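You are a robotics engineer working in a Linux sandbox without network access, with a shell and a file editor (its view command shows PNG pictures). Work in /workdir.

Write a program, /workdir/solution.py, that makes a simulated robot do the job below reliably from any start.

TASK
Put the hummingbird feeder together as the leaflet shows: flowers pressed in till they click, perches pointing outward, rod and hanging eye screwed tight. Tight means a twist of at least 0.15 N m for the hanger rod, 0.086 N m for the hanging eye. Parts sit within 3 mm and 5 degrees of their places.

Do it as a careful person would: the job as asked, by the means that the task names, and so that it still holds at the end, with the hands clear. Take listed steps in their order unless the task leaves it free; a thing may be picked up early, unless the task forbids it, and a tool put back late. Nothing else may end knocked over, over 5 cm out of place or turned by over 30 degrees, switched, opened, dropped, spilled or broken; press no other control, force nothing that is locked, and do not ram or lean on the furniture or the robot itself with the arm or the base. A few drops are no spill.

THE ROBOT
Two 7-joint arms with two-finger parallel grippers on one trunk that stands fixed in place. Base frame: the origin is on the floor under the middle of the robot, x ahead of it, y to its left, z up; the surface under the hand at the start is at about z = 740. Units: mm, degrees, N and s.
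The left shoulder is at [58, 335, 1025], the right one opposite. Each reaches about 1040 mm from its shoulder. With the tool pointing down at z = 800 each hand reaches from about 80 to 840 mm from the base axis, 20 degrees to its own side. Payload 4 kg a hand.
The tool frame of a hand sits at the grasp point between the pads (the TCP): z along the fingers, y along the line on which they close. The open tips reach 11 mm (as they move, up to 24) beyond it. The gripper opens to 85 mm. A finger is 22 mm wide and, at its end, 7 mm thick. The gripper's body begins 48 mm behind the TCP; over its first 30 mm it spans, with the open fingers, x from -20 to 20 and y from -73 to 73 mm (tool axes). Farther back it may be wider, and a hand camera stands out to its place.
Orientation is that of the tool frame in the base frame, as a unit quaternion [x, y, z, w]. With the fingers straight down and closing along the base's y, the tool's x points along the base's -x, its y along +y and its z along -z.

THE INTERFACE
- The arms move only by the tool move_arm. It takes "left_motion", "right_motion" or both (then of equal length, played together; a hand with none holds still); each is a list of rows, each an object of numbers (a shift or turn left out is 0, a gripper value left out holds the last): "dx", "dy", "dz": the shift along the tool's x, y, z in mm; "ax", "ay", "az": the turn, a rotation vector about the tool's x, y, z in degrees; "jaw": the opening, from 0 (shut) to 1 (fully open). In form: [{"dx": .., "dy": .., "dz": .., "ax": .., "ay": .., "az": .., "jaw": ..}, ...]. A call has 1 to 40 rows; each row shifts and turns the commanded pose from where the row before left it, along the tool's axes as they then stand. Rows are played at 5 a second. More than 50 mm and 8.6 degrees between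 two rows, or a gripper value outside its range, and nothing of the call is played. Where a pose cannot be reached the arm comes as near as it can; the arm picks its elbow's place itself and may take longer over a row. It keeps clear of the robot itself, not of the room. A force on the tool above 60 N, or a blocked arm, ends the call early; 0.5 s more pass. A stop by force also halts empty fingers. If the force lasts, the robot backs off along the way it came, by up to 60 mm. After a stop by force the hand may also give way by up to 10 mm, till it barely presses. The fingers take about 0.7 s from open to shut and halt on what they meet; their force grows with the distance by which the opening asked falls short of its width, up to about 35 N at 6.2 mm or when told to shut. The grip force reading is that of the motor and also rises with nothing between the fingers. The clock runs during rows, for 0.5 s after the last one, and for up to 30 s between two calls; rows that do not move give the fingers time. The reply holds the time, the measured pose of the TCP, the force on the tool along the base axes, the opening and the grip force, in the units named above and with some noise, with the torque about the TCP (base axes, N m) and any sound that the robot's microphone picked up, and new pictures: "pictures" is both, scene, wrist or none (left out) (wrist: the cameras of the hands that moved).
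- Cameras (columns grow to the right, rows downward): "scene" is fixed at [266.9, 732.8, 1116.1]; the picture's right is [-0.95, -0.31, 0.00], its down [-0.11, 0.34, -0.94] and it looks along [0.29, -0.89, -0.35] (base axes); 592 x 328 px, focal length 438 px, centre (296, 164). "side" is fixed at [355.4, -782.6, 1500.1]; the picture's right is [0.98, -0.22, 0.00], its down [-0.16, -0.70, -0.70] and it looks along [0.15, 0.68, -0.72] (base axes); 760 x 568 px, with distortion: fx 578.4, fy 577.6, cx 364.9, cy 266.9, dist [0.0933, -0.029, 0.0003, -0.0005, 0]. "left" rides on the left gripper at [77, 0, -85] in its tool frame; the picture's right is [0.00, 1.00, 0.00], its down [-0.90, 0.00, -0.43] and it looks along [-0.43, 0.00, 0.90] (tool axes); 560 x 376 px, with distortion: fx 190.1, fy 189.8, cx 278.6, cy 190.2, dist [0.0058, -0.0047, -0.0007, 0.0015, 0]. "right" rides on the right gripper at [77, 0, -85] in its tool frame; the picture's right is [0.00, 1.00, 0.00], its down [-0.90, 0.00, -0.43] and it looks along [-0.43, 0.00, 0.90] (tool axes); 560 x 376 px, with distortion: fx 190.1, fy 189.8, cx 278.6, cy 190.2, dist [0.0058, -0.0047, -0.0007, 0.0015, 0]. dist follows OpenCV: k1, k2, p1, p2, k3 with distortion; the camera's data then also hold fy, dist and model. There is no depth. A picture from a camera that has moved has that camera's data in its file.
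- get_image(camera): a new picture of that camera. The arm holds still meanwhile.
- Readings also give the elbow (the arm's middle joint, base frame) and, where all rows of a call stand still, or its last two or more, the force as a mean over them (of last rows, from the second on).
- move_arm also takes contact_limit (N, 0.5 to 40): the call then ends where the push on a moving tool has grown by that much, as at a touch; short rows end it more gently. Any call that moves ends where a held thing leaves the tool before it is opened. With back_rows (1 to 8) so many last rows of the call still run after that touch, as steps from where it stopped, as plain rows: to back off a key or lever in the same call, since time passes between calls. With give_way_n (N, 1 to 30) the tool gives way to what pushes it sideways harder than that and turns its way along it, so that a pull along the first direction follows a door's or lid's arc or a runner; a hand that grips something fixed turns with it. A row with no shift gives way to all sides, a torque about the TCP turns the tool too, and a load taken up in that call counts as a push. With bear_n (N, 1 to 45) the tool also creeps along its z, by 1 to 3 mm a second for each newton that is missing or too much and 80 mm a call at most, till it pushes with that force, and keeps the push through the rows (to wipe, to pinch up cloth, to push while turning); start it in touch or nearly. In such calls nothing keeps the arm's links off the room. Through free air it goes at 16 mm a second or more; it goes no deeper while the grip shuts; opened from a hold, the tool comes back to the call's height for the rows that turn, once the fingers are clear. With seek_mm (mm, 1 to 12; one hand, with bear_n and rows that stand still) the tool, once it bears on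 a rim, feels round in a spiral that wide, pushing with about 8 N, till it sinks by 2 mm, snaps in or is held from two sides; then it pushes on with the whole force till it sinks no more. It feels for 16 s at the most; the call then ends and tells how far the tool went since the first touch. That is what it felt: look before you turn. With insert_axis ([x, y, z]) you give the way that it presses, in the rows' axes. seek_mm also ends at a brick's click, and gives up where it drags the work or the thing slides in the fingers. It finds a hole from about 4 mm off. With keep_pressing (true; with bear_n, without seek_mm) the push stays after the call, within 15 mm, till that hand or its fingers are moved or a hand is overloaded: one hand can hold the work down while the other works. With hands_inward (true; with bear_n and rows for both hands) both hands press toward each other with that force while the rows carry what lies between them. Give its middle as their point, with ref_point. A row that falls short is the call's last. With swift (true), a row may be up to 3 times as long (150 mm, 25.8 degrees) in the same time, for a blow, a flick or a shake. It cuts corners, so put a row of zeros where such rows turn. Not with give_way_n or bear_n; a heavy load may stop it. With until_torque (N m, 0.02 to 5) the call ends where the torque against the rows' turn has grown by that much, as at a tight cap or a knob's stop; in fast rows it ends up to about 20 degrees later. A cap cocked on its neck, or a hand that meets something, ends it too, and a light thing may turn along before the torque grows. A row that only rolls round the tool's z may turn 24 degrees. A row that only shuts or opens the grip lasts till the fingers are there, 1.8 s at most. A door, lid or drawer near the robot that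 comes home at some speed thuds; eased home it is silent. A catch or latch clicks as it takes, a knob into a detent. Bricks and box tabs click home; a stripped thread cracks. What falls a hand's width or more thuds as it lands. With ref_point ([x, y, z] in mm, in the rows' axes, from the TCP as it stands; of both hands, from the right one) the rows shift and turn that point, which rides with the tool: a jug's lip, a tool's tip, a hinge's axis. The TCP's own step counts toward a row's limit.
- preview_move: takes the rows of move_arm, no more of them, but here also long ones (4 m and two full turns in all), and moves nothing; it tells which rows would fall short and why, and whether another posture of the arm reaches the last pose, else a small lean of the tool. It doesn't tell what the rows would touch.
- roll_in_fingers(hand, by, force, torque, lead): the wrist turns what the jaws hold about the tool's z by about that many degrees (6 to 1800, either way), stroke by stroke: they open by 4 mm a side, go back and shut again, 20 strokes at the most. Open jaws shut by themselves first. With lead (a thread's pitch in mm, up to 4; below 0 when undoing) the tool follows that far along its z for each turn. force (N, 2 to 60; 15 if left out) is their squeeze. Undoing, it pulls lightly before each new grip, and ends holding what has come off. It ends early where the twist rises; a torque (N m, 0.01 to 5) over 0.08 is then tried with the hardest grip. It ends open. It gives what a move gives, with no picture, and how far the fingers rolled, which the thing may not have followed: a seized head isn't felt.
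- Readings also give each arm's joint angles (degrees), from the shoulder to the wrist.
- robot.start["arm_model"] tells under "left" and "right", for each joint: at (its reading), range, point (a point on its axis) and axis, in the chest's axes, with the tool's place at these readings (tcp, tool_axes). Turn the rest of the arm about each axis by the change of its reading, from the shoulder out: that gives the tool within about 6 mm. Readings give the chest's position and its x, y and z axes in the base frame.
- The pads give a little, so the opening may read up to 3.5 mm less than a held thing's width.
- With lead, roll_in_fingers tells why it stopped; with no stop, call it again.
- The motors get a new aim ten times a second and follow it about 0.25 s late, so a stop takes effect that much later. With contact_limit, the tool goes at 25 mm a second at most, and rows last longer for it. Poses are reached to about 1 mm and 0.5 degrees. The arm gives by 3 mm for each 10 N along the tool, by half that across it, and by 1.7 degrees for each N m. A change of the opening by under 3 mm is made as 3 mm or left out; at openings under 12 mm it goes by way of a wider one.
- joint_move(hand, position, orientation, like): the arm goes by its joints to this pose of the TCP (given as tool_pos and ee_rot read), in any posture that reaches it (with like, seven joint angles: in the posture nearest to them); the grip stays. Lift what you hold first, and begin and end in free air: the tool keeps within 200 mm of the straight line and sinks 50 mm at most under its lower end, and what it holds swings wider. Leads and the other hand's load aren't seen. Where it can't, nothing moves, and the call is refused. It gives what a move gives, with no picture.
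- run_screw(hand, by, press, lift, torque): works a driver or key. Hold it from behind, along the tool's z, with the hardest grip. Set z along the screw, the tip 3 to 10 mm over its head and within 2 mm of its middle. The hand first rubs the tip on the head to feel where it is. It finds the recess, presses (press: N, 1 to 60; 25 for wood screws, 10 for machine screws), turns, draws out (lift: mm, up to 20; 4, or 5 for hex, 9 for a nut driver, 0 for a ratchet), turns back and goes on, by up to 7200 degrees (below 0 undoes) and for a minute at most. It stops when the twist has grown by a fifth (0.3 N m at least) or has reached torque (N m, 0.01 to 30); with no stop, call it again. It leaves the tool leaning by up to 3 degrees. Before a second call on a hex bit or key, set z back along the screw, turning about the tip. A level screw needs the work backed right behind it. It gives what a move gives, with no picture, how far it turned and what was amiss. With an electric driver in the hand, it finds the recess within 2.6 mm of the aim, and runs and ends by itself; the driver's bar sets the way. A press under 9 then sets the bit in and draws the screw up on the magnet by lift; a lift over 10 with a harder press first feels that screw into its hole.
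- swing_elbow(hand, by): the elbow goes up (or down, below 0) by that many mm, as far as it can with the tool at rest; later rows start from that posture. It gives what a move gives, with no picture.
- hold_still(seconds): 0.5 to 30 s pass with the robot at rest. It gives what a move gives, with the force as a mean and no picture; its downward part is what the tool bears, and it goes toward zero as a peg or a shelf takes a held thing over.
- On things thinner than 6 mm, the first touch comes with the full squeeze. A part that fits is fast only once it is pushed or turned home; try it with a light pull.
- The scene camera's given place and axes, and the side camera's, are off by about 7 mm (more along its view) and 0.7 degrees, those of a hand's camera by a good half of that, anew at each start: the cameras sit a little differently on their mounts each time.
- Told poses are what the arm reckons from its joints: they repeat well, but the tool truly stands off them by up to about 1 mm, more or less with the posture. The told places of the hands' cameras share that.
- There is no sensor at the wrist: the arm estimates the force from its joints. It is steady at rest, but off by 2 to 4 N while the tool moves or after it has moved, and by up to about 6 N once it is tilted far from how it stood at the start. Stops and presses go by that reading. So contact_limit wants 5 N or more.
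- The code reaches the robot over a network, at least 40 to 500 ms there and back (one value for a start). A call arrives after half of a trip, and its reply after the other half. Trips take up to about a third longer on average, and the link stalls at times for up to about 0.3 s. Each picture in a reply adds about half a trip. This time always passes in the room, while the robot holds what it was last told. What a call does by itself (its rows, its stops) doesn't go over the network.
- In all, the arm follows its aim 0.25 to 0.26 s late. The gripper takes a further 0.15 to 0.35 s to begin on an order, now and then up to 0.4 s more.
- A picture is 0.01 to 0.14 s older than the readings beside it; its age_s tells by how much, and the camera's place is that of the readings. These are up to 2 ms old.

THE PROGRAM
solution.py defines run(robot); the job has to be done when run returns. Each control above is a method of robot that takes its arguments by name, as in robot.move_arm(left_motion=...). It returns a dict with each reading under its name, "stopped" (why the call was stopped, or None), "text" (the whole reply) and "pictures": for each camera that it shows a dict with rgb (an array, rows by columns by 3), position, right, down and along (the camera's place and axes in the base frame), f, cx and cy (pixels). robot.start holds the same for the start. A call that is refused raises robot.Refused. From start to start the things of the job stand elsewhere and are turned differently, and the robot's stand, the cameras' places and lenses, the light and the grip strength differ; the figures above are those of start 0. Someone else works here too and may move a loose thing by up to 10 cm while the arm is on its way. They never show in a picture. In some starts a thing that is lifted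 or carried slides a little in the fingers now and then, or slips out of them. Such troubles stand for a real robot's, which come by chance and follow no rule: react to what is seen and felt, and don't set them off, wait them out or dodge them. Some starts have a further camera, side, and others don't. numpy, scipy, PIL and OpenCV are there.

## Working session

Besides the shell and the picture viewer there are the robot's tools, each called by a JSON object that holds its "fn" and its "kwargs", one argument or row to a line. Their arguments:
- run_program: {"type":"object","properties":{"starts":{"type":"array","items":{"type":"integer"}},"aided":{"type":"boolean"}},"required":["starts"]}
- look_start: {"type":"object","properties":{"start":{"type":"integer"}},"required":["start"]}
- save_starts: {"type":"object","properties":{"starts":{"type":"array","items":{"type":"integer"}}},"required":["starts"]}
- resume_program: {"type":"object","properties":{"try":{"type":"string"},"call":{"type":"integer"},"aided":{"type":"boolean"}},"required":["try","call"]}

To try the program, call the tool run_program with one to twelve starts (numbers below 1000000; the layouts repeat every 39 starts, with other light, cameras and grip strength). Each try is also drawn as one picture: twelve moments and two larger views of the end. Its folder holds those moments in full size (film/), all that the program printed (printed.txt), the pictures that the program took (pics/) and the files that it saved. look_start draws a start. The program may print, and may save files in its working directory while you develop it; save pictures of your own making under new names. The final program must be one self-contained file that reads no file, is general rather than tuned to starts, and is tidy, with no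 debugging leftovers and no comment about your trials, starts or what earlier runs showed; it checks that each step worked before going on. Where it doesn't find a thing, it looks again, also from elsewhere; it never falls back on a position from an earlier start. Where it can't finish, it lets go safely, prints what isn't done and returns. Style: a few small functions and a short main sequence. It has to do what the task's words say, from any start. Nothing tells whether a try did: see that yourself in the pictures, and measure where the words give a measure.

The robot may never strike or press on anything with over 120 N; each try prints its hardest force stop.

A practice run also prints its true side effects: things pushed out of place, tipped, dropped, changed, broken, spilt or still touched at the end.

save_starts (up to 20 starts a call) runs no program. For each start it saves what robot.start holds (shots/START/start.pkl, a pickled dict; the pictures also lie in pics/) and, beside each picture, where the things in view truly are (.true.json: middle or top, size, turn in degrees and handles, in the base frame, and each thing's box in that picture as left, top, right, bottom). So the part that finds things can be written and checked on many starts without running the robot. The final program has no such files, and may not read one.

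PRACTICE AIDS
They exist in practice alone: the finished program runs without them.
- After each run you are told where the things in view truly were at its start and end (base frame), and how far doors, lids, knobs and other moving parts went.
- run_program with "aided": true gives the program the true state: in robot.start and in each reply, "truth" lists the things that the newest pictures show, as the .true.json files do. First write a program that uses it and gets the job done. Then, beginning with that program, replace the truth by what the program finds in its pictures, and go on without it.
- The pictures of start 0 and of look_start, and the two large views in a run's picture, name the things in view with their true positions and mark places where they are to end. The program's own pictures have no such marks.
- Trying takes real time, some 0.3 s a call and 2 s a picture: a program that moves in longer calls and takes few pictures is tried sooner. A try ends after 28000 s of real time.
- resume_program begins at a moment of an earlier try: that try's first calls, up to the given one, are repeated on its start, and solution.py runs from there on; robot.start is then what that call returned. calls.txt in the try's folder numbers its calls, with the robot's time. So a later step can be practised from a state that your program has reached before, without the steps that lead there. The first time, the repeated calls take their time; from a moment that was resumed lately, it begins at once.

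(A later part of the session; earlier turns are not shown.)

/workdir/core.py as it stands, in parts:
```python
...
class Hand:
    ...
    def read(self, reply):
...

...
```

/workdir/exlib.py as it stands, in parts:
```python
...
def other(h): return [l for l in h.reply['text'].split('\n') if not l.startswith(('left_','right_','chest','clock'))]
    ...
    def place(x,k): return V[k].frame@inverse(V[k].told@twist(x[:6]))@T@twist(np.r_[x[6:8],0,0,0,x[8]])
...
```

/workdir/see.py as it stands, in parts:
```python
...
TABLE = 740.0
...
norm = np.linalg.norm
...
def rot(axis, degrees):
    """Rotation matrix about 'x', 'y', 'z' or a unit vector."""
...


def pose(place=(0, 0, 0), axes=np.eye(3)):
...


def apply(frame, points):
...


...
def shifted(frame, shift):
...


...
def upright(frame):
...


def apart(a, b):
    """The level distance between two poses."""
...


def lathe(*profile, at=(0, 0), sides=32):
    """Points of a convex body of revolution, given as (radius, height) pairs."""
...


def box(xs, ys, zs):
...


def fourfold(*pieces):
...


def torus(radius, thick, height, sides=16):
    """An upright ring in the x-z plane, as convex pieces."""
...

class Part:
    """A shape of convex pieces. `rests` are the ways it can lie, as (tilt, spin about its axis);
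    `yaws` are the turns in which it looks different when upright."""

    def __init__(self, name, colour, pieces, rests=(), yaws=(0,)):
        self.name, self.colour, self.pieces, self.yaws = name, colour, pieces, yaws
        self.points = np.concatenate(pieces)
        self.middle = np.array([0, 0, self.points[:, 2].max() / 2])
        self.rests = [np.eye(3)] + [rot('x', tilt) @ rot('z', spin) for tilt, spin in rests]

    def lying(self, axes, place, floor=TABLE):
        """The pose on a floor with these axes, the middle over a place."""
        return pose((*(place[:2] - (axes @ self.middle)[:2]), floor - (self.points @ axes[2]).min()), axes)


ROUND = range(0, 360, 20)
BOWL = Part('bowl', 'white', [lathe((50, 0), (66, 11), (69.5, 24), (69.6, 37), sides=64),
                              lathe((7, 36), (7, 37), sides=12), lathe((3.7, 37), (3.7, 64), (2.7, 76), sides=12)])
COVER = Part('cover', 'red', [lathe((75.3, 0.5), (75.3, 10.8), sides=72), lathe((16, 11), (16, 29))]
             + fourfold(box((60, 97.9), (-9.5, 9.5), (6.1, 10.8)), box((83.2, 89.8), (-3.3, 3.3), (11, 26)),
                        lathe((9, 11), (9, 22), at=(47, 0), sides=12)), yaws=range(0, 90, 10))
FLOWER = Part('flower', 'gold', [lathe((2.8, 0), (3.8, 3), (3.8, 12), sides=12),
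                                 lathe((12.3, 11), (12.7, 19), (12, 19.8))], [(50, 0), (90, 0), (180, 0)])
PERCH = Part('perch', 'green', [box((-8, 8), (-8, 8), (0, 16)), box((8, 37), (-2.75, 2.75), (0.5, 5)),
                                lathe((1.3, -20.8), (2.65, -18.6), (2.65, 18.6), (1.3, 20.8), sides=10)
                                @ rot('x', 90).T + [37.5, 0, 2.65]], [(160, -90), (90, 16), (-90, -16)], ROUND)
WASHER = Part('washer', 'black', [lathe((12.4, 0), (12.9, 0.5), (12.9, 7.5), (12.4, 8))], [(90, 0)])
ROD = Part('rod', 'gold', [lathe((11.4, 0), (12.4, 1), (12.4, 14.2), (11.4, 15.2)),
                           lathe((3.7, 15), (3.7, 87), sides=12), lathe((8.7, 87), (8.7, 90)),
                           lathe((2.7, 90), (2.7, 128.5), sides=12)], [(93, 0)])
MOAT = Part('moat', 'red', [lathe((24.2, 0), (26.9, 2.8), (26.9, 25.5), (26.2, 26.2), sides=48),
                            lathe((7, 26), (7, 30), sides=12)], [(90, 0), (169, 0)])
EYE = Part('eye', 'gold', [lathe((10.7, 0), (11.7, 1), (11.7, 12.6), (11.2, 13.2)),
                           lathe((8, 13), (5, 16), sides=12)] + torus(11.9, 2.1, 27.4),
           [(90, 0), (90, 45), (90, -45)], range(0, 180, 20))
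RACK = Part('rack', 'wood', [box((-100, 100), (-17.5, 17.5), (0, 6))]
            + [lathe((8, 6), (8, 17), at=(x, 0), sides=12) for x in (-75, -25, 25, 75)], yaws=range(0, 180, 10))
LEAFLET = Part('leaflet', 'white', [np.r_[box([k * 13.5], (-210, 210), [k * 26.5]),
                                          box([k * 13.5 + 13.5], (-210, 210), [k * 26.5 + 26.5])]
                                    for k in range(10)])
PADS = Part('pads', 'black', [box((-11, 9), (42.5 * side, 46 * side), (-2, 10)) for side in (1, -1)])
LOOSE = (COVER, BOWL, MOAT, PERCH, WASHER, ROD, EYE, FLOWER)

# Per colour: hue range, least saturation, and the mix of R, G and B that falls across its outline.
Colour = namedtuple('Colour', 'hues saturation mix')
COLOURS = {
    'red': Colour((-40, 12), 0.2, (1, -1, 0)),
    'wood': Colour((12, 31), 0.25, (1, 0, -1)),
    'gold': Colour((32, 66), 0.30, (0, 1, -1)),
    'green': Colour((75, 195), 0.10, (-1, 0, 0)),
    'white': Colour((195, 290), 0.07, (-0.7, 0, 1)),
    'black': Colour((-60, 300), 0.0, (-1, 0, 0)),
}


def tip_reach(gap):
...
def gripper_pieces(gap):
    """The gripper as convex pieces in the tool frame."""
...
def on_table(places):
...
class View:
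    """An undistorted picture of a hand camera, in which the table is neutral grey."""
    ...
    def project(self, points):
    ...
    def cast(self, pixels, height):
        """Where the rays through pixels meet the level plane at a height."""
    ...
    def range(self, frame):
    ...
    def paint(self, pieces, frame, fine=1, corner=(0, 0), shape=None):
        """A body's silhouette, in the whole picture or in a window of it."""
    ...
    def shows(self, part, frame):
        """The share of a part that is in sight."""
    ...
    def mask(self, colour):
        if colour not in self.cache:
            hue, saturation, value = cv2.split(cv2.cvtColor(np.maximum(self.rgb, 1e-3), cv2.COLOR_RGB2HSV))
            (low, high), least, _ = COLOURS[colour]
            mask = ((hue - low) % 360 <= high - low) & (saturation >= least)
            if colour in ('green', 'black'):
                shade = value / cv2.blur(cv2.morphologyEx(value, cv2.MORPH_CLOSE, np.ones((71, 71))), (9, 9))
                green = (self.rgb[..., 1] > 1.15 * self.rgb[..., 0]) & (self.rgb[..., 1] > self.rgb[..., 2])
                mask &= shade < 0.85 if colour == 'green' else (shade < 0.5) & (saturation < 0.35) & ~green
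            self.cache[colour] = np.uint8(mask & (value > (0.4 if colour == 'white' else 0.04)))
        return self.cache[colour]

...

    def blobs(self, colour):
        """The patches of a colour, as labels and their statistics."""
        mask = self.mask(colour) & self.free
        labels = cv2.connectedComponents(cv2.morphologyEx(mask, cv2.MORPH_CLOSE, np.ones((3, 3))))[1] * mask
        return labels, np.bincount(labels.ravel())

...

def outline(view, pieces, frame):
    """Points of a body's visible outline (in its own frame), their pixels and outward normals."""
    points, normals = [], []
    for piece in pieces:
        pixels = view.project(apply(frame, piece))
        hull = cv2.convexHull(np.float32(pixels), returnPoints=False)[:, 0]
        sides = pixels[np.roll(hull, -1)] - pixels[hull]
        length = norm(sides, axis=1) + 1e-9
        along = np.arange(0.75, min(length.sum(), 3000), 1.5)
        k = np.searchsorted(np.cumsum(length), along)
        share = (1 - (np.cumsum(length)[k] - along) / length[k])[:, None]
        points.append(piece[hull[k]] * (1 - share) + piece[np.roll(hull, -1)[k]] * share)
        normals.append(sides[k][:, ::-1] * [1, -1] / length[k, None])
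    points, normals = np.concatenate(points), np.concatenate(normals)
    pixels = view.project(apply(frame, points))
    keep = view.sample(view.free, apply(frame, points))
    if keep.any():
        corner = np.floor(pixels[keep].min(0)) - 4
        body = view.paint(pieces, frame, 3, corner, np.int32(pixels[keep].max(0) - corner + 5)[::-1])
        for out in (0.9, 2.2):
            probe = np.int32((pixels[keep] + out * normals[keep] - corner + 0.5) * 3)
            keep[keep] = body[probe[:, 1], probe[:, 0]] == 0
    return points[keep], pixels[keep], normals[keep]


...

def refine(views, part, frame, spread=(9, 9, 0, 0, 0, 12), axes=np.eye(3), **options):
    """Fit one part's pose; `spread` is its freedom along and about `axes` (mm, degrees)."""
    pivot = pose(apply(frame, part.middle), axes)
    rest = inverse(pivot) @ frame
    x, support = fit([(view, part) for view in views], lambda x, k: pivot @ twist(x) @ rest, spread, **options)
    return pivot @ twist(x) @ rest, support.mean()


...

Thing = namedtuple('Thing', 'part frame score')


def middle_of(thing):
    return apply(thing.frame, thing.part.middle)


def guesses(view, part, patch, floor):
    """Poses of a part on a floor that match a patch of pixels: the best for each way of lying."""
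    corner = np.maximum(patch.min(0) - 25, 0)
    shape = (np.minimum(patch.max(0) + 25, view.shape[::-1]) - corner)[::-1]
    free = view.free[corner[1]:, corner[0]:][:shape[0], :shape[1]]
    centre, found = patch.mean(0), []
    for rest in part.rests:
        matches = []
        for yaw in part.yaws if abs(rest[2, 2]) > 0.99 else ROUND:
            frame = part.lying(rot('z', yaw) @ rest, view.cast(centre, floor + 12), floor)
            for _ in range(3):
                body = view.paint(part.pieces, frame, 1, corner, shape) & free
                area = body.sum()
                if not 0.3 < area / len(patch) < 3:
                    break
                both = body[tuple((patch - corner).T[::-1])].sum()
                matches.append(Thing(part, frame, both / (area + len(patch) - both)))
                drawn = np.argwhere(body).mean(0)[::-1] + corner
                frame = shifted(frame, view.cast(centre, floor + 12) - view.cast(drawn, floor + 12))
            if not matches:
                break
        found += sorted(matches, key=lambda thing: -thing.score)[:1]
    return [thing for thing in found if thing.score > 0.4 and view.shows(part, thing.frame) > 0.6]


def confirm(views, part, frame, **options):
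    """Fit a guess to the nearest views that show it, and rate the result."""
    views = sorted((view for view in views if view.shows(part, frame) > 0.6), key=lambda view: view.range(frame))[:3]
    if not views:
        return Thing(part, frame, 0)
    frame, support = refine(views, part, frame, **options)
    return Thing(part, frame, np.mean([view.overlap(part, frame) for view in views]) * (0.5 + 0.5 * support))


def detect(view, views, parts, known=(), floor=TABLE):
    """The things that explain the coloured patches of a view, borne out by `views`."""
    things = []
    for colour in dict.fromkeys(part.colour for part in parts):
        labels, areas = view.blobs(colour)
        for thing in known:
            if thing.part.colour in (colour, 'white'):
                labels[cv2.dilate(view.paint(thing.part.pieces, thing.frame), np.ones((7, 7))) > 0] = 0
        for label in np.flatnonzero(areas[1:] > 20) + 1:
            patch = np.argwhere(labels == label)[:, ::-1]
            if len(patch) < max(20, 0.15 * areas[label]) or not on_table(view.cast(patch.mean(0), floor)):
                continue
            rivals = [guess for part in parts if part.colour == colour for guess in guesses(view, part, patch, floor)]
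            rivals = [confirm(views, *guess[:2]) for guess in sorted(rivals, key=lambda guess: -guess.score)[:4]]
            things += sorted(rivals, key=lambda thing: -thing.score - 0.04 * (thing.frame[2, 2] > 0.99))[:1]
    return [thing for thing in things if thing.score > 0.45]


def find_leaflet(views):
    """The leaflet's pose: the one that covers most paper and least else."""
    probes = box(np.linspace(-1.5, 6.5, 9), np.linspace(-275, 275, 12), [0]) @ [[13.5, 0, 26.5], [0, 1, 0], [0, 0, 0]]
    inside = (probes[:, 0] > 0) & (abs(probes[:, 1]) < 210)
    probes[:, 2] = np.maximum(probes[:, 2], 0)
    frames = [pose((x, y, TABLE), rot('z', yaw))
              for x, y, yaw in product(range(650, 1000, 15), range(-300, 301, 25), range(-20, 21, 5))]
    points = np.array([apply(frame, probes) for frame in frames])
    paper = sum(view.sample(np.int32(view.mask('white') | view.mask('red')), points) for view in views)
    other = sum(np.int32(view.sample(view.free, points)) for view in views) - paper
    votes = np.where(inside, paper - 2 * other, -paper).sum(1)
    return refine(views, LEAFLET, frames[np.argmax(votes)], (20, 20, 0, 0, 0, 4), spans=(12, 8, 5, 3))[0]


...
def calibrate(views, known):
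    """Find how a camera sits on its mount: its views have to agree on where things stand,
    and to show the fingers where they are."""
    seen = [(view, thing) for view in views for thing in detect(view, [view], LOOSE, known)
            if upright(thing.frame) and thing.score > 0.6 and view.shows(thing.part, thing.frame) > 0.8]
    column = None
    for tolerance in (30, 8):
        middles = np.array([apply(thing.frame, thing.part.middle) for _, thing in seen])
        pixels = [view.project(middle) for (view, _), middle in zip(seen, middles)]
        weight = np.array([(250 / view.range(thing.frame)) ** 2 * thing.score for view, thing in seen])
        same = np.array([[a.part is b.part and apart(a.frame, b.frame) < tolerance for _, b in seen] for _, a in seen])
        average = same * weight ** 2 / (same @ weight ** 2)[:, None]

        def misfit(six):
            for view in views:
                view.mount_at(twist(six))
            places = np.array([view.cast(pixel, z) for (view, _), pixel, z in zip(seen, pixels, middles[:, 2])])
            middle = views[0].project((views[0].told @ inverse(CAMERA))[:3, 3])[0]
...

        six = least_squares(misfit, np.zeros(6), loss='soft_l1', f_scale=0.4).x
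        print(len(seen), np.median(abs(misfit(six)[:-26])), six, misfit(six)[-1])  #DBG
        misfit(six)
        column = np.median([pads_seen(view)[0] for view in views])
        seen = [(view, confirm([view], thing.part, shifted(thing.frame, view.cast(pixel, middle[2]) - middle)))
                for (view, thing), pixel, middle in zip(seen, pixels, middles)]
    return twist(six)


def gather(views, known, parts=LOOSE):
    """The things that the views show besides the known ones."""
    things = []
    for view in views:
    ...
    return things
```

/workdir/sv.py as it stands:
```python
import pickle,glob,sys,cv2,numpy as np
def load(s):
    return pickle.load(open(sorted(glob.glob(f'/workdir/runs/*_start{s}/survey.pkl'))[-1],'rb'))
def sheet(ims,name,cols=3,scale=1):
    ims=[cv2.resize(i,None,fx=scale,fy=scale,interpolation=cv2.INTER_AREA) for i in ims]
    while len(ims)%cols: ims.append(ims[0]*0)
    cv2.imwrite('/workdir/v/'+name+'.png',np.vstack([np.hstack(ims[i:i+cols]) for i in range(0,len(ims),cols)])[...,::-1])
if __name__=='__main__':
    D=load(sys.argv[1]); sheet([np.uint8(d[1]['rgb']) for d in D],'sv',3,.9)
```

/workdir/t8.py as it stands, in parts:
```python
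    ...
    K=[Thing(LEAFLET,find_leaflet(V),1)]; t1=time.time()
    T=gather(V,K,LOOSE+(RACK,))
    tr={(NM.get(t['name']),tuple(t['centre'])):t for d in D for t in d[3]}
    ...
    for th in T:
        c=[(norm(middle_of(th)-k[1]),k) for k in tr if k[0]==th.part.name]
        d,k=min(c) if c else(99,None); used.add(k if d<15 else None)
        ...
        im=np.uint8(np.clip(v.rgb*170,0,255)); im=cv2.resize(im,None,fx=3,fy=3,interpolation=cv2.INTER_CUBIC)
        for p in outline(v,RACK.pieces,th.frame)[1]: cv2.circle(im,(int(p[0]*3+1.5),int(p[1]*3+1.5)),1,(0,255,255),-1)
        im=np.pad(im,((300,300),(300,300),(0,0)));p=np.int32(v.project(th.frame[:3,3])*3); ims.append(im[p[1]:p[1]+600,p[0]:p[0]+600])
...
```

View /workdir/v/m.png

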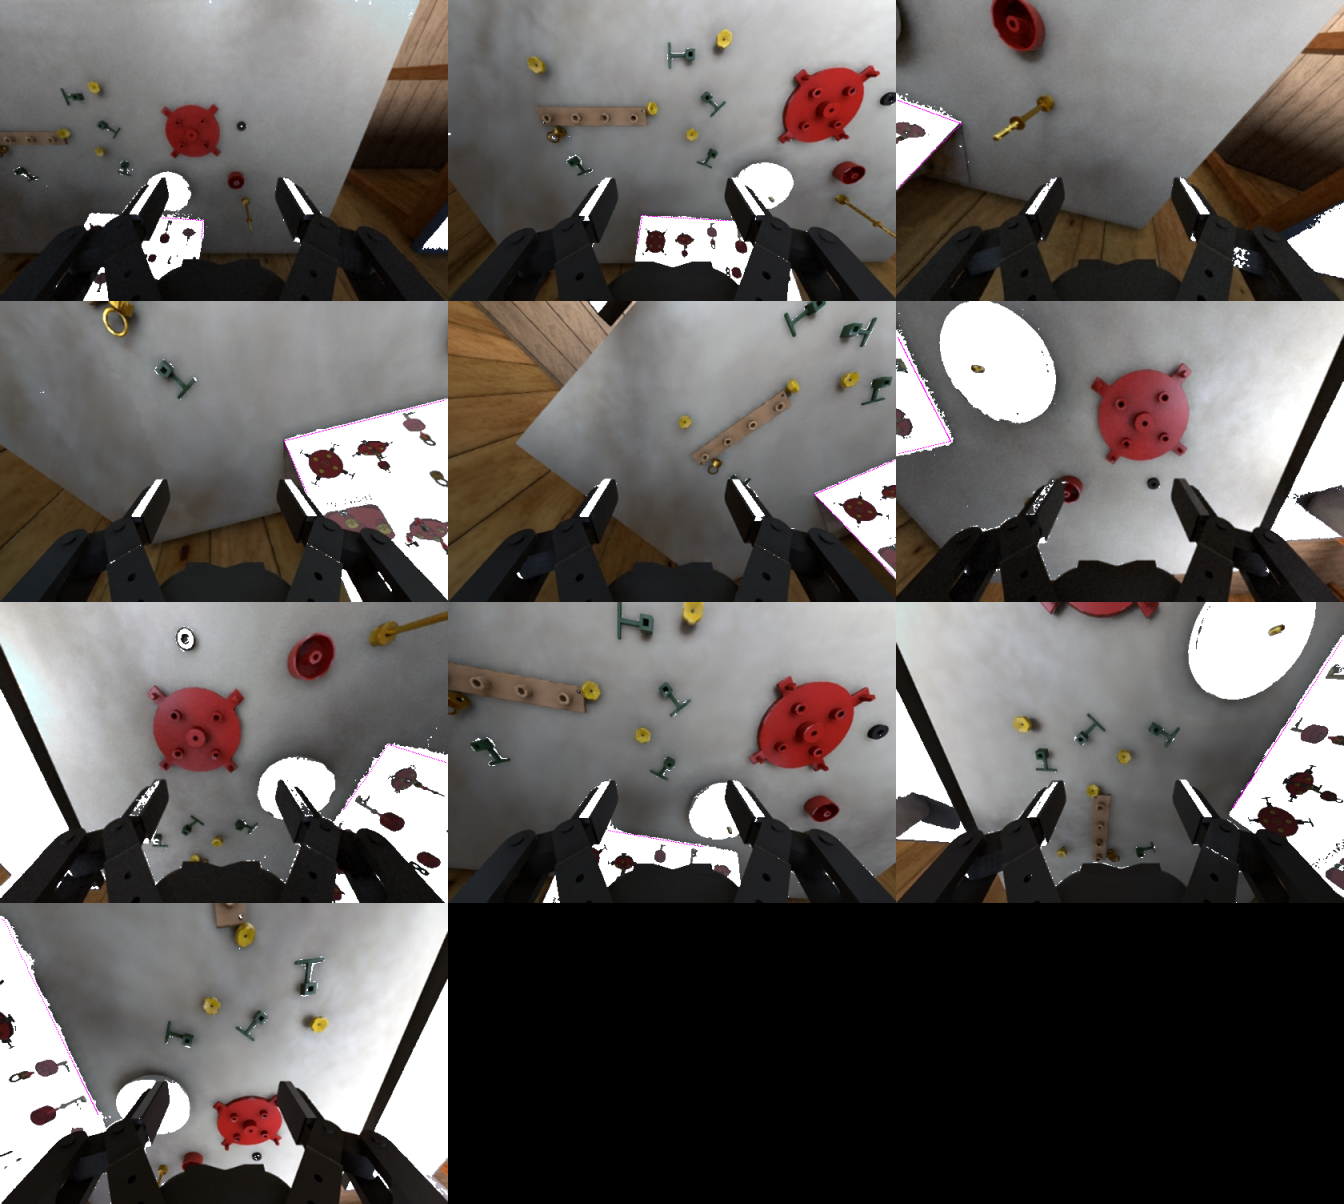

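```bash
cd /workdir && for r in 010 011 012; do echo == $r; grep -h " run\| tight\|palm\| back\| still\|press\|descend" runs/${r}_start16/printed.txt | sed 's/gf=[0-9.]* //; s/err=\[[^]]*\]//' | cut -c1-170 | tail -32; done
```

```text
== 010
[375.1] l back: p=[531.5 -51.1 929.1]  gap=32.0 F=[0.1 0.1 0.8] T=[-0.03, 0.11, -0.07] 
[377.7] l palm: p=[533.8 -47.3 886.7]  gap=32.0 F=[-0.1  1.2  1.6] T=[-0.11, 0.05, 0.04] {'stopped': "stopped in row 1 (left hand): the force on the tool changed by as mu
[380.4] l run: p=[534.8 -46.9 886.6]  gap=17.2 F=[ 1.6 -0.1  0.4] T=[0.03, 0.15, 0.05] {'stopped': 'stopped in row 1 (left hand): the torque grew by the amount asked; the
[382.2] l tight: p=[533.9 -49.2 886.7]  gap=16.8 F=[0.  1.3 0.6] T=[-0.11, 0.27, -0.08] {'stopped': 'stopped in row 5 (left hand): the torque grew by the amount asked; th
[383.4] l still: p=[534.1 -49.  886.7]  gap=16.8 F=[-0.7  0.9  0.9] T=[-0.18, 0.28, -0.06] 
[407.2] l descend: p=[534.4 -47.1 925.6]  gap=52.4 F=[0.2 1.8 0.4] T=[-0.05, 0.17, -0.01] {'stopped': "stopped in row 1 (left hand): the force on the tool changed by as m
[409.0] l press: p=[534.6 -47.1 925.6]  gap=52.4 F=[-0.4  2.7  4. ] T=[-0.08, 0.23, -0.04] 
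[457.0] r descend: p=[533.1 -48.9 970.3]  gap=4.4 F=[0.3 0.2 1.8] T=[0.02, -0.08, 0.11] {'stopped': "stopped in row 1 (right hand): the force on the tool changed by as mu
[458.8] r press: p=[533.3 -48.9 970.2]  gap=4.4 F=[ 0.2 -0.8  6.8] T=[0.02, 0.08, 0.13] 
[468.9] r run: p=[533.9 -48.9 969.1]  gap=4.4 F=[-0.2 -1.1  6.4] T=[-0.15, 0.25, -0.04] 
[476.5] r back: p=[533.6 -48.6 964.4]  gap=36.0 F=[0.9 1.1 0.4] T=[-0.11, 0.13, 0.16] 
[480.2] r run: p=[534.  -48.2 967.5]  gap=4.4 F=[ 0.9  0.2 -0.7] T=[-0.02, 0.17, 0.16] {'stopped': 'stopped in row 3 (right hand): the torque grew by the amount asked; th
[483.1] r back: p=[534.4 -48.8 967.5]  gap=36.0 F=[0.8 0.2 1.7] T=[-0.01, 0.22, 0.02] 
[485.4] r run: p=[534.4 -48.3 967.5]  gap=4.4 F=[1.1 1.3 1.1] T=[-0.09, 0.25, 0.1] {'stopped': 'stopped in row 1 (right hand): the torque grew by the amount asked; the co
[487.0] r back: p=[534.4 -48.3 967.5]  gap=36.0 F=[0.9 1.4 0.4] T=[-0.05, 0.27, 0.07] 
[498.7] r run: p=[534.5 -47.7 966.3]  gap=4.4 F=[-0.4  0.9  8. ] T=[-0.21, 0.04, 0.04] 
[506.2] r back: p=[534.6 -48.4 961.3]  gap=36.0 F=[2.2 1.3 1.1] T=[-0.11, 0.32, 0.08] 
[509.9] r run: p=[534.7 -48.1 966.2]  gap=4.4 F=[1.5 0.4 1.6] T=[0.02, 0.18, 0.02] {'stopped': 'stopped in row 3 (right hand): the torque grew by the amount asked; the co
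[511.3] r tight 15: p=[534.9 -47.9 966.2]  gap=4.4 F=[-1.  -1.8 14.4] T=[-0.02, 0.19, 0.05] 
[512.7] r tight 15: p=[535.  -47.9 966.1]  gap=4.4 F=[-2.1 -2.2 14.7] T=[-0.02, 0.1, 0.15] 
[514.1] r tight 15: p=[535.  -47.8 966.1]  gap=4.4 F=[-1.6 -1.8 14.9] T=[-0.15, 0.28, 0.19] 
[515.4] r tight 25: p=[534.9 -47.5 965.6]  gap=4.4 F=[-1.6 -3.2 23.6] T=[-0.15, 0.52, 0.0] 
[516.8] r tight 25: p=[534.6 -47.3 965.5]  gap=4.4 F=[-0.7 -3.1 25.4] T=[0.17, 0.31, 0.18] 
[518.2] r tight 25: p=[534.6 -47.1 965.5]  gap=4.4 F=[-0.9 -3.2 25.4] T=[-0.05, 0.31, 0.25] 
[519.7] r tight 40: p=[534.8 -47.  965.2]  gap=4.4 F=[-4.1 -4.8 39.3] T=[-0.02, 0.55, 0.11] 
[521.1] r tight 40: p=[535.2 -47.1 964.9]  gap=4.4 F=[-4.6 -4.8 38.2] T=[0.1, 0.28, 0.12] 
[522.4] r tight 40: p=[535.6 -47.1 964.8]  gap=4.4 F=[-5.1 -5.7 39.9] T=[0.23, 0.36, 0.03] 
== 011
[534.2] r back: p=[534.2 -48.  966.1]  gap=4.4 F=[0.8 2.1 5.6] T=[0.12, -0.1, 0.14] 
[542.9] r press 8: p=[534.1 -47.9 965.6]  gap=4.4 F=[2.3 2.5 7.7] T=[0.07, 0.19, 0.07] 
[551.9] r press 8: p=[535.  -48.5 965.3]  gap=4.4 F=[1.8 2.1 7. ] T=[0.02, 0.11, 0.04] 
[560.4] r press 15: p=[534.9 -48.7 964.9]  gap=4.4 F=[ 1.   0.7 15. ] T=[-0.01, 0.17, 0.02] 
[569.0] r back: p=[534.4 -48.1 966.3]  gap=4.4 F=[1.4 1.9 1.5] T=[0.12, 0.1, 0.06] 
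[577.3] r press 15: p=[534.4 -48.3 965.9]  gap=4.4 F=[-0.1  1.  14.8] T=[0.04, 0.1, 0.12] 
[585.6] r press 25: p=[534.6 -47.9 965.2]  gap=4.4 F=[-1.2 -1.6 24.5] T=[-0.09, 0.29, 0.09] 
[593.9] r press 40: p=[535.2 -47.3 964.8]  gap=4.4 F=[-3.4 -2.3 38.6] T=[-0.16, 0.2, 0.03] 
== 012
[534.2] r back: p=[534.1 -48.3 965.8]  gap=4.4 F=[-0.7  0.4  2.8] T=[0.27, -0.03, -0.07] 
[542.8] r press 8: p=[534.7 -47.5 965.5]  gap=4.4 F=[1.9 3.1 8.4] T=[-0.16, 0.31, 0.18] 
[551.6] r press 8: p=[535.3 -48.9 965.1]  gap=4.4 F=[1.  0.3 8.9] T=[0.07, 0.32, 0.18] 
[560.8] r press 8: p=[535.3 -48.8 964.6]  gap=4.4 F=[-0.6 -0.1  8. ] T=[0.06, 0.21, 0.36] 
[570.5] r back: p=[534.8 -48.6 966.2]  gap=4.4 F=[1.9 1.2 2.9] T=[-0.09, 0.05, 0.17] 
[578.7] r press 8: p=[534.  -47.3 964.8]  gap=4.4 F=[2.3 2.4 8.2] T=[-0.24, 0.01, 0.13] 
[587.0] r press 15: p=[534.5 -47.3 964.7]  gap=5.2 F=[ 0.5  1.8 15.1] T=[-0.1, 0.07, 0.38] 
[595.7] r press 25: p=[538.  -49.7 962.2]  gap=17.2 F=[ 4.2 -1.7 24.2] T=[-0.45, 0.03, 0.46] 
[604.1] r press 40: p=[545.5 -54.6 963.3]  gap=0.0 F=[ 3.  -2.1 10.2] T=[-0.17, 0.19, 0.12] 
```

```bash
cd /workdir && cat > t12.py <<'E'
from see import *
from sv import *
ims=[]
BODY=[lathe((46,-72),(46,-360),sides=12),box((30,102),(-24,24),(-125,-72)),box((0,90),(-48,48),(-215,-140))]
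for s,cam,h in((0,'side','right'),(0,'scene','left'),(5,'scene','left'),(7,'scene','left')):
    d=pickle.load(open(f'shots/{s}/start.pkl','rb')); p=d['pictures'][cam]
    v=View(p,np.eye(4),85)
    T=pose(d[h+'_tool_pos'],Rotation.from_quat(d[h+'_ee_rot']).as_matrix())
    im=np.uint8(np.clip((p['rgb']/255.)**.6*255,0,255)); im=cv2.resize(im,None,fx=2,fy=2,interpolation=cv2.INTER_CUBIC)
    for pc in BODY+gripper_pieces(85):
        cv2.polylines(im,[cv2.convexHull(np.int32(v.project(apply(T,pc))*2+.5))],True,(0,255,255),1)
    c=np.int32(v.project(apply(T,(0,0,-100)))*2); im=np.pad(im,((400,400),(400,400),(0,0))); ims.append(im[c[1]+150:c[1]+650,c[0]+180:c[0]+620])
sheet(ims,'m',4,.9)
E
python t12.py
```

```text
(no output)
```

View /workdir/v/m.png

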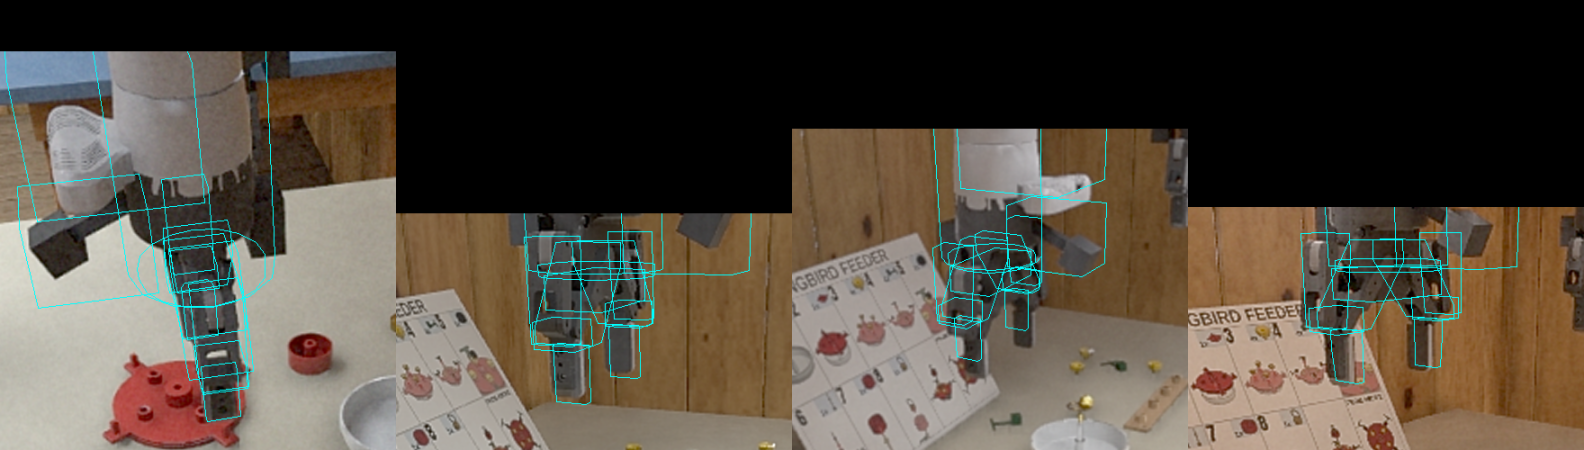

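```bash
cd /workdir && python - <<'E'
s=open('see.py').read()
def rep(a,b):
    global s
    assert a in s,a
    s=s.replace(a,b)
i=s.index('class Part:'); j=s.index('# Per colour')
s=s[:i]+'''ROUND = range(0, 360, 20)
ANY = range(-180, 180, 10)

# A way to take a part: across `width` at `height` on its axis, the tips `depth` beyond that point.
# `yaws` turn the closing line about the part's axis, `leans` turn the tool about the closing line.
Grip = namedtuple('Grip', 'height width depth yaws leans', defaults=(ROUND, (0,)))


class Part:
    """A shape of convex pieces. `rests` are the ways it can lie, as (tilt, spin about its axis);
    `yaws` are the turns in which it looks different when upright."""

    def __init__(self, name, colour, pieces, grips=(), rests=(), yaws=(0,), hue=None):
        self.name, self.colour, self.pieces, self.grips, self.yaws, self.hue = name, colour, pieces, grips, yaws, hue
        self.points = np.concatenate(pieces)
        self.radius = norm(self.points[:, :2], axis=1).max()
        self.middle = np.array([0, 0, self.points[:, 2].max() / 2])
        self.rests = [np.eye(3)] + [rot('x', tilt) @ rot('z', spin) for tilt, spin in rests]

    def lying(self, axes, place, floor=TABLE):
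        """The pose on a floor with these axes, the middle over a place."""
        return pose((*(place[:2] - (axes @ self.middle)[:2]), floor - (self.points @ axes[2]).min()), axes)


BOWL = Part('bowl', 'white', [lathe((50, 0), (66, 11), (69.5, 24), (69.6, 37), sides=64),
                              lathe((3.7, 37), (3.7, 64), (2.7, 76), sides=12)], [Grip(52, 7.4, 11)])
COVER = Part('cover', 'red', [lathe((75.3, 0.5), (75.3, 10.8), sides=72), lathe((16, 11), (16, 29))]
             + fourfold(box((60, 97.9), (-9.5, 9.5), (6.1, 10.8)), box((83.2, 89.8), (-3.3, 3.3), (11, 26)),
                        lathe((9, 11), (9, 22), at=(47, 0), sides=12)),
             [Grip(21, 32, 8, range(45, 360, 90), (0, -15, 15))], yaws=range(0, 90, 10))
FLOWER = Part('flower', 'gold', [lathe((2.8, 0), (3.8, 3), (3.8, 12), sides=12),
                                 lathe((12.3, 11), (12.7, 19), (12, 19.8))],
              [Grip(16.5, 25.4, 8.5, ROUND, ANY)], [(50, 0), (90, 0), (180, 0)], hue=48)
PERCH = Part('perch', 'green', [box((-8, 8), (-8, 8), (0, 16)), box((8, 37), (-2.75, 2.75), (0.5, 5)),
                                lathe((1.3, -20.8), (2.65, -18.6), (2.65, 18.6), (1.3, 20.8), sides=10)
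                                @ rot('x', 90).T + [37.5, 0, 2.65]],
             [Grip(9, 16, 6, (0,), range(-220, 51, 10)), Grip(9, 16, 6, (180,), range(-50, 221, 10))],
             [(160, -90), (90, 16), (-90, -16)], ROUND)
WASHER = Part('washer', 'black', [lathe((12.4, 0), (12.9, 0.5), (12.9, 7.5), (12.4, 8))],
              [Grip(4, 25.8, 2, ROUND, ANY)], [(90, 0)])
ROD = Part('rod', 'gold', [lathe((11.4, 0), (12.4, 1), (12.4, 14.2), (11.4, 15.2)),
                           lathe((3.7, 15), (3.7, 87), sides=12), lathe((8.7, 87), (8.7, 90)),
                           lathe((2.7, 90), (2.7, 128.5), sides=12)],
           [Grip(104, 5.4, 11), Grip(112, 5.4, 10, ROUND, (-35, -25, -15, 15, 25, 35)),
            Grip(45, 7.4, 6, ROUND, (-55, -45, 45, 55))], [(93, 0)], hue=41)
MOAT = Part('moat', 'red', [lathe((24.2, 0), (26.9, 2.8), (26.9, 25.5), (26.2, 26.2), sides=48),
                            lathe((7, 26), (7, 30), sides=12)], [Grip(18, 53.8, 8, ROUND, ANY)], [(90, 0), (169, 0)])
EYE = Part('eye', 'gold', [lathe((10.7, 0), (11.7, 1), (11.7, 12.6), (11.2, 13.2)),
                           lathe((8, 13), (5, 16), sides=12)] + torus(11.9, 2.1, 27.4),
           [Grip(27.4, 4.2, 10.4, (0, 180)), Grip(27.4, 28, 5, (90, 270), range(-115, 116, 10)),
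            Grip(7, 23.4, 5, ROUND, range(-115, 116, 10))],
           [(90, 0), (90, 45), (90, -45), (90, 90), (108, 0)], range(0, 180, 20), hue=41)
RACK = Part('rack', 'wood', [box((-115, 115), (-20, 20), (0, 6))]
            + [lathe((9.5, 6), (9.5, 21), at=(x, 0), sides=12) for x in (-90, -30, 30, 90)], yaws=range(0, 180, 10))
LEAFLET = Part('leaflet', 'white', [np.r_[box([k * 13.5], (-210, 210), [k * 26.5]),
                                          box([k * 13.5 + 13.5], (-210, 210), [k * 26.5 + 26.5])]
                                    for k in range(10)])
PADS = Part('pads', 'black', [box((-11, 9), (42.5 * side, 46 * side), (-2, 10)) for side in (1, -1)])
LOOSE = (COVER, BOWL, MOAT, PERCH, WASHER, ROD, EYE, FLOWER)

'''+s[j:]
rep("""            self.cache[colour] = np.uint8(mask &""","""            if colour == 'gold':  # shaded brass is as brown as wood, but comes in thin strips
                wide = cv2.dilate(cv2.morphologyEx(self.mask('wood'), cv2.MORPH_OPEN, np.ones((6, 6))), np.ones((9, 9)))
                mask |= self.mask('wood') > wide
            self.cache[colour] = np.uint8(mask &""")
i=s.index('    def blobs'); j=s.index('def outline')
s=s[:i]+'''    def patches(self, colour):
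        """A label for each patch of a colour."""
        mask = self.mask(colour) & self.free
        return cv2.connectedComponents(cv2.morphologyEx(mask, cv2.MORPH_CLOSE, np.ones((3, 3))))[1] * mask

    def match(self, part, frame):
        """How well a part's silhouette and the patches of its colour under it cover each other."""
        labels, body = self.patches(part.colour), (self.paint(part.pieces, frame) > 0) & self.free
        both = body & (labels > 0)
        if not both.any():
            return 0.0
        share = both.sum() / (body | np.isin(labels, np.unique(labels[both]))).sum()
        red, green, blue = self.rgb[both].mean(0)
        return share * (1 - min(0.3, 0.03 * abs(60 * (green - blue) / (red - blue) - part.hue)) if part.hue else 1)


'''+s[j:]
rep("""Thing = namedtuple('Thing', 'part frame score')


def middle_of(thing):
    return apply(thing.frame, thing.part.middle)
""",'''class Thing:
    """A part somewhere, and how well the pictures bear that out."""

    def __init__(self, part, frame, score=1.0):
        self.part, self.frame, self.score = part, frame, score
        self.middle = apply(frame, part.middle)

    def clashes(self, other):
        return norm(self.middle - other.middle) < (20 if self.part.colour == other.part.colour else 12)


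def best(things):
    return max(things, key=lambda thing: thing.score)
''')
rep("found += sorted(matches, key=lambda thing: -thing.score)[:1]","found += [best(matches)] if matches else []")
i=s.index('def confirm'); j=s.index('def find_leaflet')
s=s[:i]+'''def confirm(views, guess, spread=SLIDING):
    """Fit a guess to the nearest views that show it, and rate the result."""
    part, frame = guess.part, guess.frame
    views = sorted((view for view in views if view.shows(part, frame) > 0.6), key=lambda view: view.range(frame))[:3]
    if not views:
        return Thing(part, frame, 0)
    frame, support = refine(views, part, frame, spread)
    score = np.mean([view.match(part, frame) for view in views]) * (0.5 + 0.5 * support)
    return Thing(part, frame, score + 0.04 * upright(frame) - (0.07 if spread[2] else 0) - (spread[2] and len(views) < 2))


def detect(view, views, parts, known):
    """The things that explain the coloured patches of a view, borne out by `views`."""
    things = []
    for colour in dict.fromkeys(part.colour for part in parts):
        labels = view.patches(colour)
        areas = np.bincount(labels.ravel())
        for thing in known:
            if thing.part.colour in (colour, 'white'):
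                labels[cv2.dilate(view.paint(thing.part.pieces, thing.frame), np.ones((7, 7))) > 0] = 0
        for label in np.flatnonzero(np.bincount(labels.ravel(), minlength=len(areas))[1:] > 20 + 0.1 * areas[1:]) + 1:
            patch, floor = np.argwhere(labels == label)[:, ::-1], TABLE
            for cover in (thing.frame for thing in known if thing.part is COVER):
                if apart(cover, pose(view.cast(patch.mean(0), cover[2, 3] + 20))) < 78:
                    floor = cover[2, 3] + 11
            if not on_table(view.cast(patch.mean(0), floor)):
                continue
            rivals = [guess for part in parts if part.colour == colour for guess in guesses(view, part, patch, floor)]
            rivals = [confirm(views, guess) for guess in sorted(rivals, key=lambda guess: -guess.score)[:5]]
            if rivals and len(views) > 1 and best(rivals).score < 0.8:
                rivals += [confirm(views, rival, PROPPED) for rival in sorted(rivals, key=lambda rival: -rival.score)[:3]]
            things += [best(rivals)] if rivals else []
    return [thing for thing in things if thing.score > 0.45]


def gather(views, parts, known, expected=()):
    """The things that the views show besides the known ones; of rival readings the best is kept."""
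    things = []

    def enter(thing):
        rivals = [other for other in things + known if thing.clashes(other)]
        if all(thing.score > other.score and other not in known for other in rivals):
            things[:] = [other for other in things if other not in rivals] + [thing]

    for thing in (confirm(views, thing) for thing in expected):
        if thing.score > 0.45:
            enter(thing)
    for view in views:
        for thing in detect(view, views, parts, known + [thing for thing in things if thing.score > 0.85]):
            enter(thing)
    return things


'''+s[j:]
s=s[:s.index('\n\ndef gather(views, known')]
rep("def refine(views, part, frame, spread=(9, 9, 0, 0, 0, 12),","""SLIDING, PROPPED = (9, 9, 0, 0, 0, 12), (9, 9, 6, 12, 12, 12)


def refine(views, part, frame, spread=SLIDING,""")
rep("""    probes = box(np.linspace(-1.5, 6.5, 9), np.linspace(-275, 275, 12), [0]) @ [[13.5, 0, 26.5], [0, 1, 0], [0, 0, 0]]
""","""    probes = box((-1.5, -0.5, 0.5, 1.5, 3, 5), np.linspace(-272.5, 272.5, 23), [0])
    probes = probes @ [[13.5, 0, 26.5], [0, 1, 0], [0, 0, 0]]
""")
rep("spans=(12, 8, 5, 3))[0]","spans=(16, 12, 8, 5, 3))[0]")
rep("np.array([apply(thing.frame, thing.part.middle) for _, thing in seen])","np.array([thing.middle for _, thing in seen])")
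rep("""confirm([view], thing.part, shifted(thing.frame, view.cast(pixel, middle[2]) - middle)))""","""confirm([view], Thing(thing.part, shifted(thing.frame, view.cast(pixel, middle[2]) - middle))))""")
rep("        print(len(seen), np.median(abs(misfit(six)[:-26])), six, misfit(six)[-1])  #DBG\n","")
open('see.py','w').write(s)
t=open('t8.py').read()
t=t.replace('gather(V,K,LOOSE+(RACK,))','gather(V,LOOSE+(RACK,),K)').replace('middle_of(th)','mid(th)').replace("ims=[]","ims=[]\ndef mid(t): return apply(t.frame,(16,0,8)) if t.part is PERCH else t.middle").replace('d>1.8','d>3')
t=t.replace("for p in outline(v,RACK.pieces,th.frame)[1]:","for p in np.r_[outline(v,RACK.pieces,th.frame)[1],v.project(apply(th.frame,np.concatenate([p[12:] for p in RACK.pieces[1:]])))]:")
open('t8.py','w').write(t)
E
python t8.py 16 18 19 24 29 38
```

```text
16 time 11.5 5.4 leaf [892.38  10.47 873.  ] [(888.0, 9.0, 873.0)]
    rack [ 495.59 -280.27  750.5 ] 0.91 tilt 0 90 None
    rod [759.31 344.49 804.25] 0.59 tilt 0 2 (array([-0.69,  1.49,  0.25]), 0)
  missing []
18 time 13.9 10.2 leaf [964.84 -13.74 873.  ] []
    flower [ 553.09 -278.53  749.9 ] 0.75 tilt 0 -1 (array([ 2.09,  2.47, -6.1 ]), 50)
    rack [ 546.31 -330.89  750.5 ] 0.78 tilt 0 90 None
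  missing []
19 time 12.9 8.4 leaf [918.76  64.72 873.  ] [(915.0, 65.0, 873.0)]
    rack [ 595.23 -280.45  750.5 ] 0.9 tilt 0 90 None
    bowl [ 718.72 -110.29  778.  ] 0.6 tilt 0 0 (array([-0.28, -0.29,  0.  ]), 0)
    rod [843.89 320.72 804.25] 0.56 tilt 0 -7 (array([-1.11, -1.28,  0.25]), 0)
    rack [ 270.97 -361.23  750.5 ] 0.45 tilt 0 90 None
    eye [843.16 320.85 760.7 ] 0.46 tilt 0 -3 (array([203.16, 607.85,   8.7 ]), 90)
  missing []
24 time 11.2 3.9 leaf [ 921.31 -108.67  873.  ] [(917.0, -110.0, 873.0)]
    rack [ 494.89 -380.95  750.5 ] 0.89 tilt 0 90 None
    eye [ 450.76 -397.74  747.73] 0.62 tilt 107 -54 (array([ 0.76,  0.26, -0.27]), 108)
  missing []
29 time 10.9 7.5 leaf [1009.57 -199.53  873.  ] [(1001.0, -197.0, 873.0)]
    flower [ 738.69 -263.17  749.9 ] 0.81 tilt 0 -3 (array([ 1.69,  2.83, -0.1 ]), 0)
    rack [ 595.67 -379.64  750.5 ] 0.9 tilt 0 90 None
    washer [ 821.03 -675.78  752.9 ] 0.58 tilt 90 116 (array([ 314.03, -955.78,    8.9 ]), 0)
  missing []
38 time 12.7 6.3 leaf [910.89 -98.35 873.  ] [(905.0, -99.0, 873.0)]
    rack [ 495.94 -380.39  750.5 ] 0.87 tilt 0 90 None
  missing []
```

```bash
cd /workdir && python - <<'E'
s=open('see.py').read()
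def rep(a,b):
    global s
    assert a in s,a
    s=s.replace(a,b)
rep("norm(self.middle - other.middle) <","norm((self.middle - other.middle)[:2]) <")
rep("np.mean([view.match(part, frame) for view in views])","np.median([view.match(part, frame) for view in views])")
i=s.index("            patch, floor = "); j=s.index("            rivals = [confirm(views, guess)")
s=s[:i]+'''            patch = np.argwhere(labels == label)[:, ::-1]
            if not on_table(view.cast(patch.mean(0), TABLE + 30)):
                continue
            floors = [TABLE] + [floor for floor, deck in decks if deck[labels == label].mean() > 0.5]
            rivals = [guess for part in parts if part.colour == colour
                      for floor in floors for guess in guesses(view, part, patch, floor)]
'''+s[j:]
rep("""    things = []
    for colour in dict""","""    things = []
    decks = [(apply(thing.frame, thing.part.pieces[0])[:, 2].max(), view.paint(thing.part.pieces[:1], thing.frame))
             for thing in known if thing.part in (COVER, RACK)]
    for colour in dict""")
rep("key=lambda guess: -guess.score)[:5]]","key=lambda guess: -guess.score)[:6]]")
open('see.py','w').write(s)
t=open('t8.py').read()
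t=t.replace('T=gather(V,LOOSE+(RACK,),K)','K+=[best(gather(V,(RACK,),K))]; T=gather(V,LOOSE,K)+K[1:]')
open('t8.py','w').write(t)
E
python t8.py 16 18 19 24 29 38
```

```text
16 time 13.2 6.5 leaf [892.38  10.47 873.  ] [(888.0, 9.0, 873.0)]
    rod [759.31 344.49 804.25] 0.68 tilt 0 2 (array([-0.69,  1.49,  0.25]), 0)
    rack [ 495.59 -280.27  750.5 ] 0.92 tilt 0 90 None
  missing []
18 time 13.6 12.2 leaf [964.82 -13.79 873.  ] []
    flower [ 552.22 -276.06  755.9 ] 0.84 tilt 0 6 (array([ 1.22,  4.94, -0.1 ]), 50)
    rack [ 546.31 -330.87  750.5 ] 0.79 tilt 0 90 None
  missing []
19 time 13.2 9.3 leaf [918.76  64.72 873.  ] [(915.0, 65.0, 873.0)]
    rod [843.91 320.7  804.25] 0.69 tilt 0 -7 (array([-1.09, -1.3 ,  0.25]), 0)
    bowl [ 718.72 -110.29  778.  ] 0.55 tilt 0 0 (array([-0.28, -0.29,  0.  ]), 0)
    rack [ 595.23 -280.45  750.5 ] 0.89 tilt 0 90 None
  missing []
24 time 11.6 4.6 leaf [ 921.31 -108.67  873.  ] [(917.0, -110.0, 873.0)]
    perch [ 581.61 -619.5   748.  ] 0.64 tilt 0 90 (array([-0.39,  0.5 ,  0.  ]), 0)
    eye [ 450.76 -397.74  747.73] 0.66 tilt 107 -54 (array([ 0.76,  0.26, -0.27]), 108)
    washer [179.23 411.79 744.  ] 0.47 tilt 0 1 (array([-527.77,  447.79,    0.  ]), 0)
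    rack [ 494.89 -380.95  750.5 ] 0.89 tilt 0 90 None
  missing []
29 time 11.0 8.1 leaf [1009.57 -199.53  873.  ] [(1001.0, -197.0, 873.0)]
    washer [ 821.03 -675.78  752.9 ] 0.58 tilt 90 116 (array([ 314.03, -955.78,    8.9 ]), 0)
    flower [ 738.56 -263.23  749.9 ] 0.83 tilt 0 -2 (array([ 1.56,  2.77, -0.1 ]), 0)
    rack [ 595.67 -379.64  750.5 ] 0.9 tilt 0 90 None
  missing []
38 time 13.1 7.8 leaf [910.89 -98.35 873.  ] [(905.0, -99.0, 873.0)]
    rack [ 495.94 -380.39  750.5 ] 0.87 tilt 0 90 None
  missing []
```

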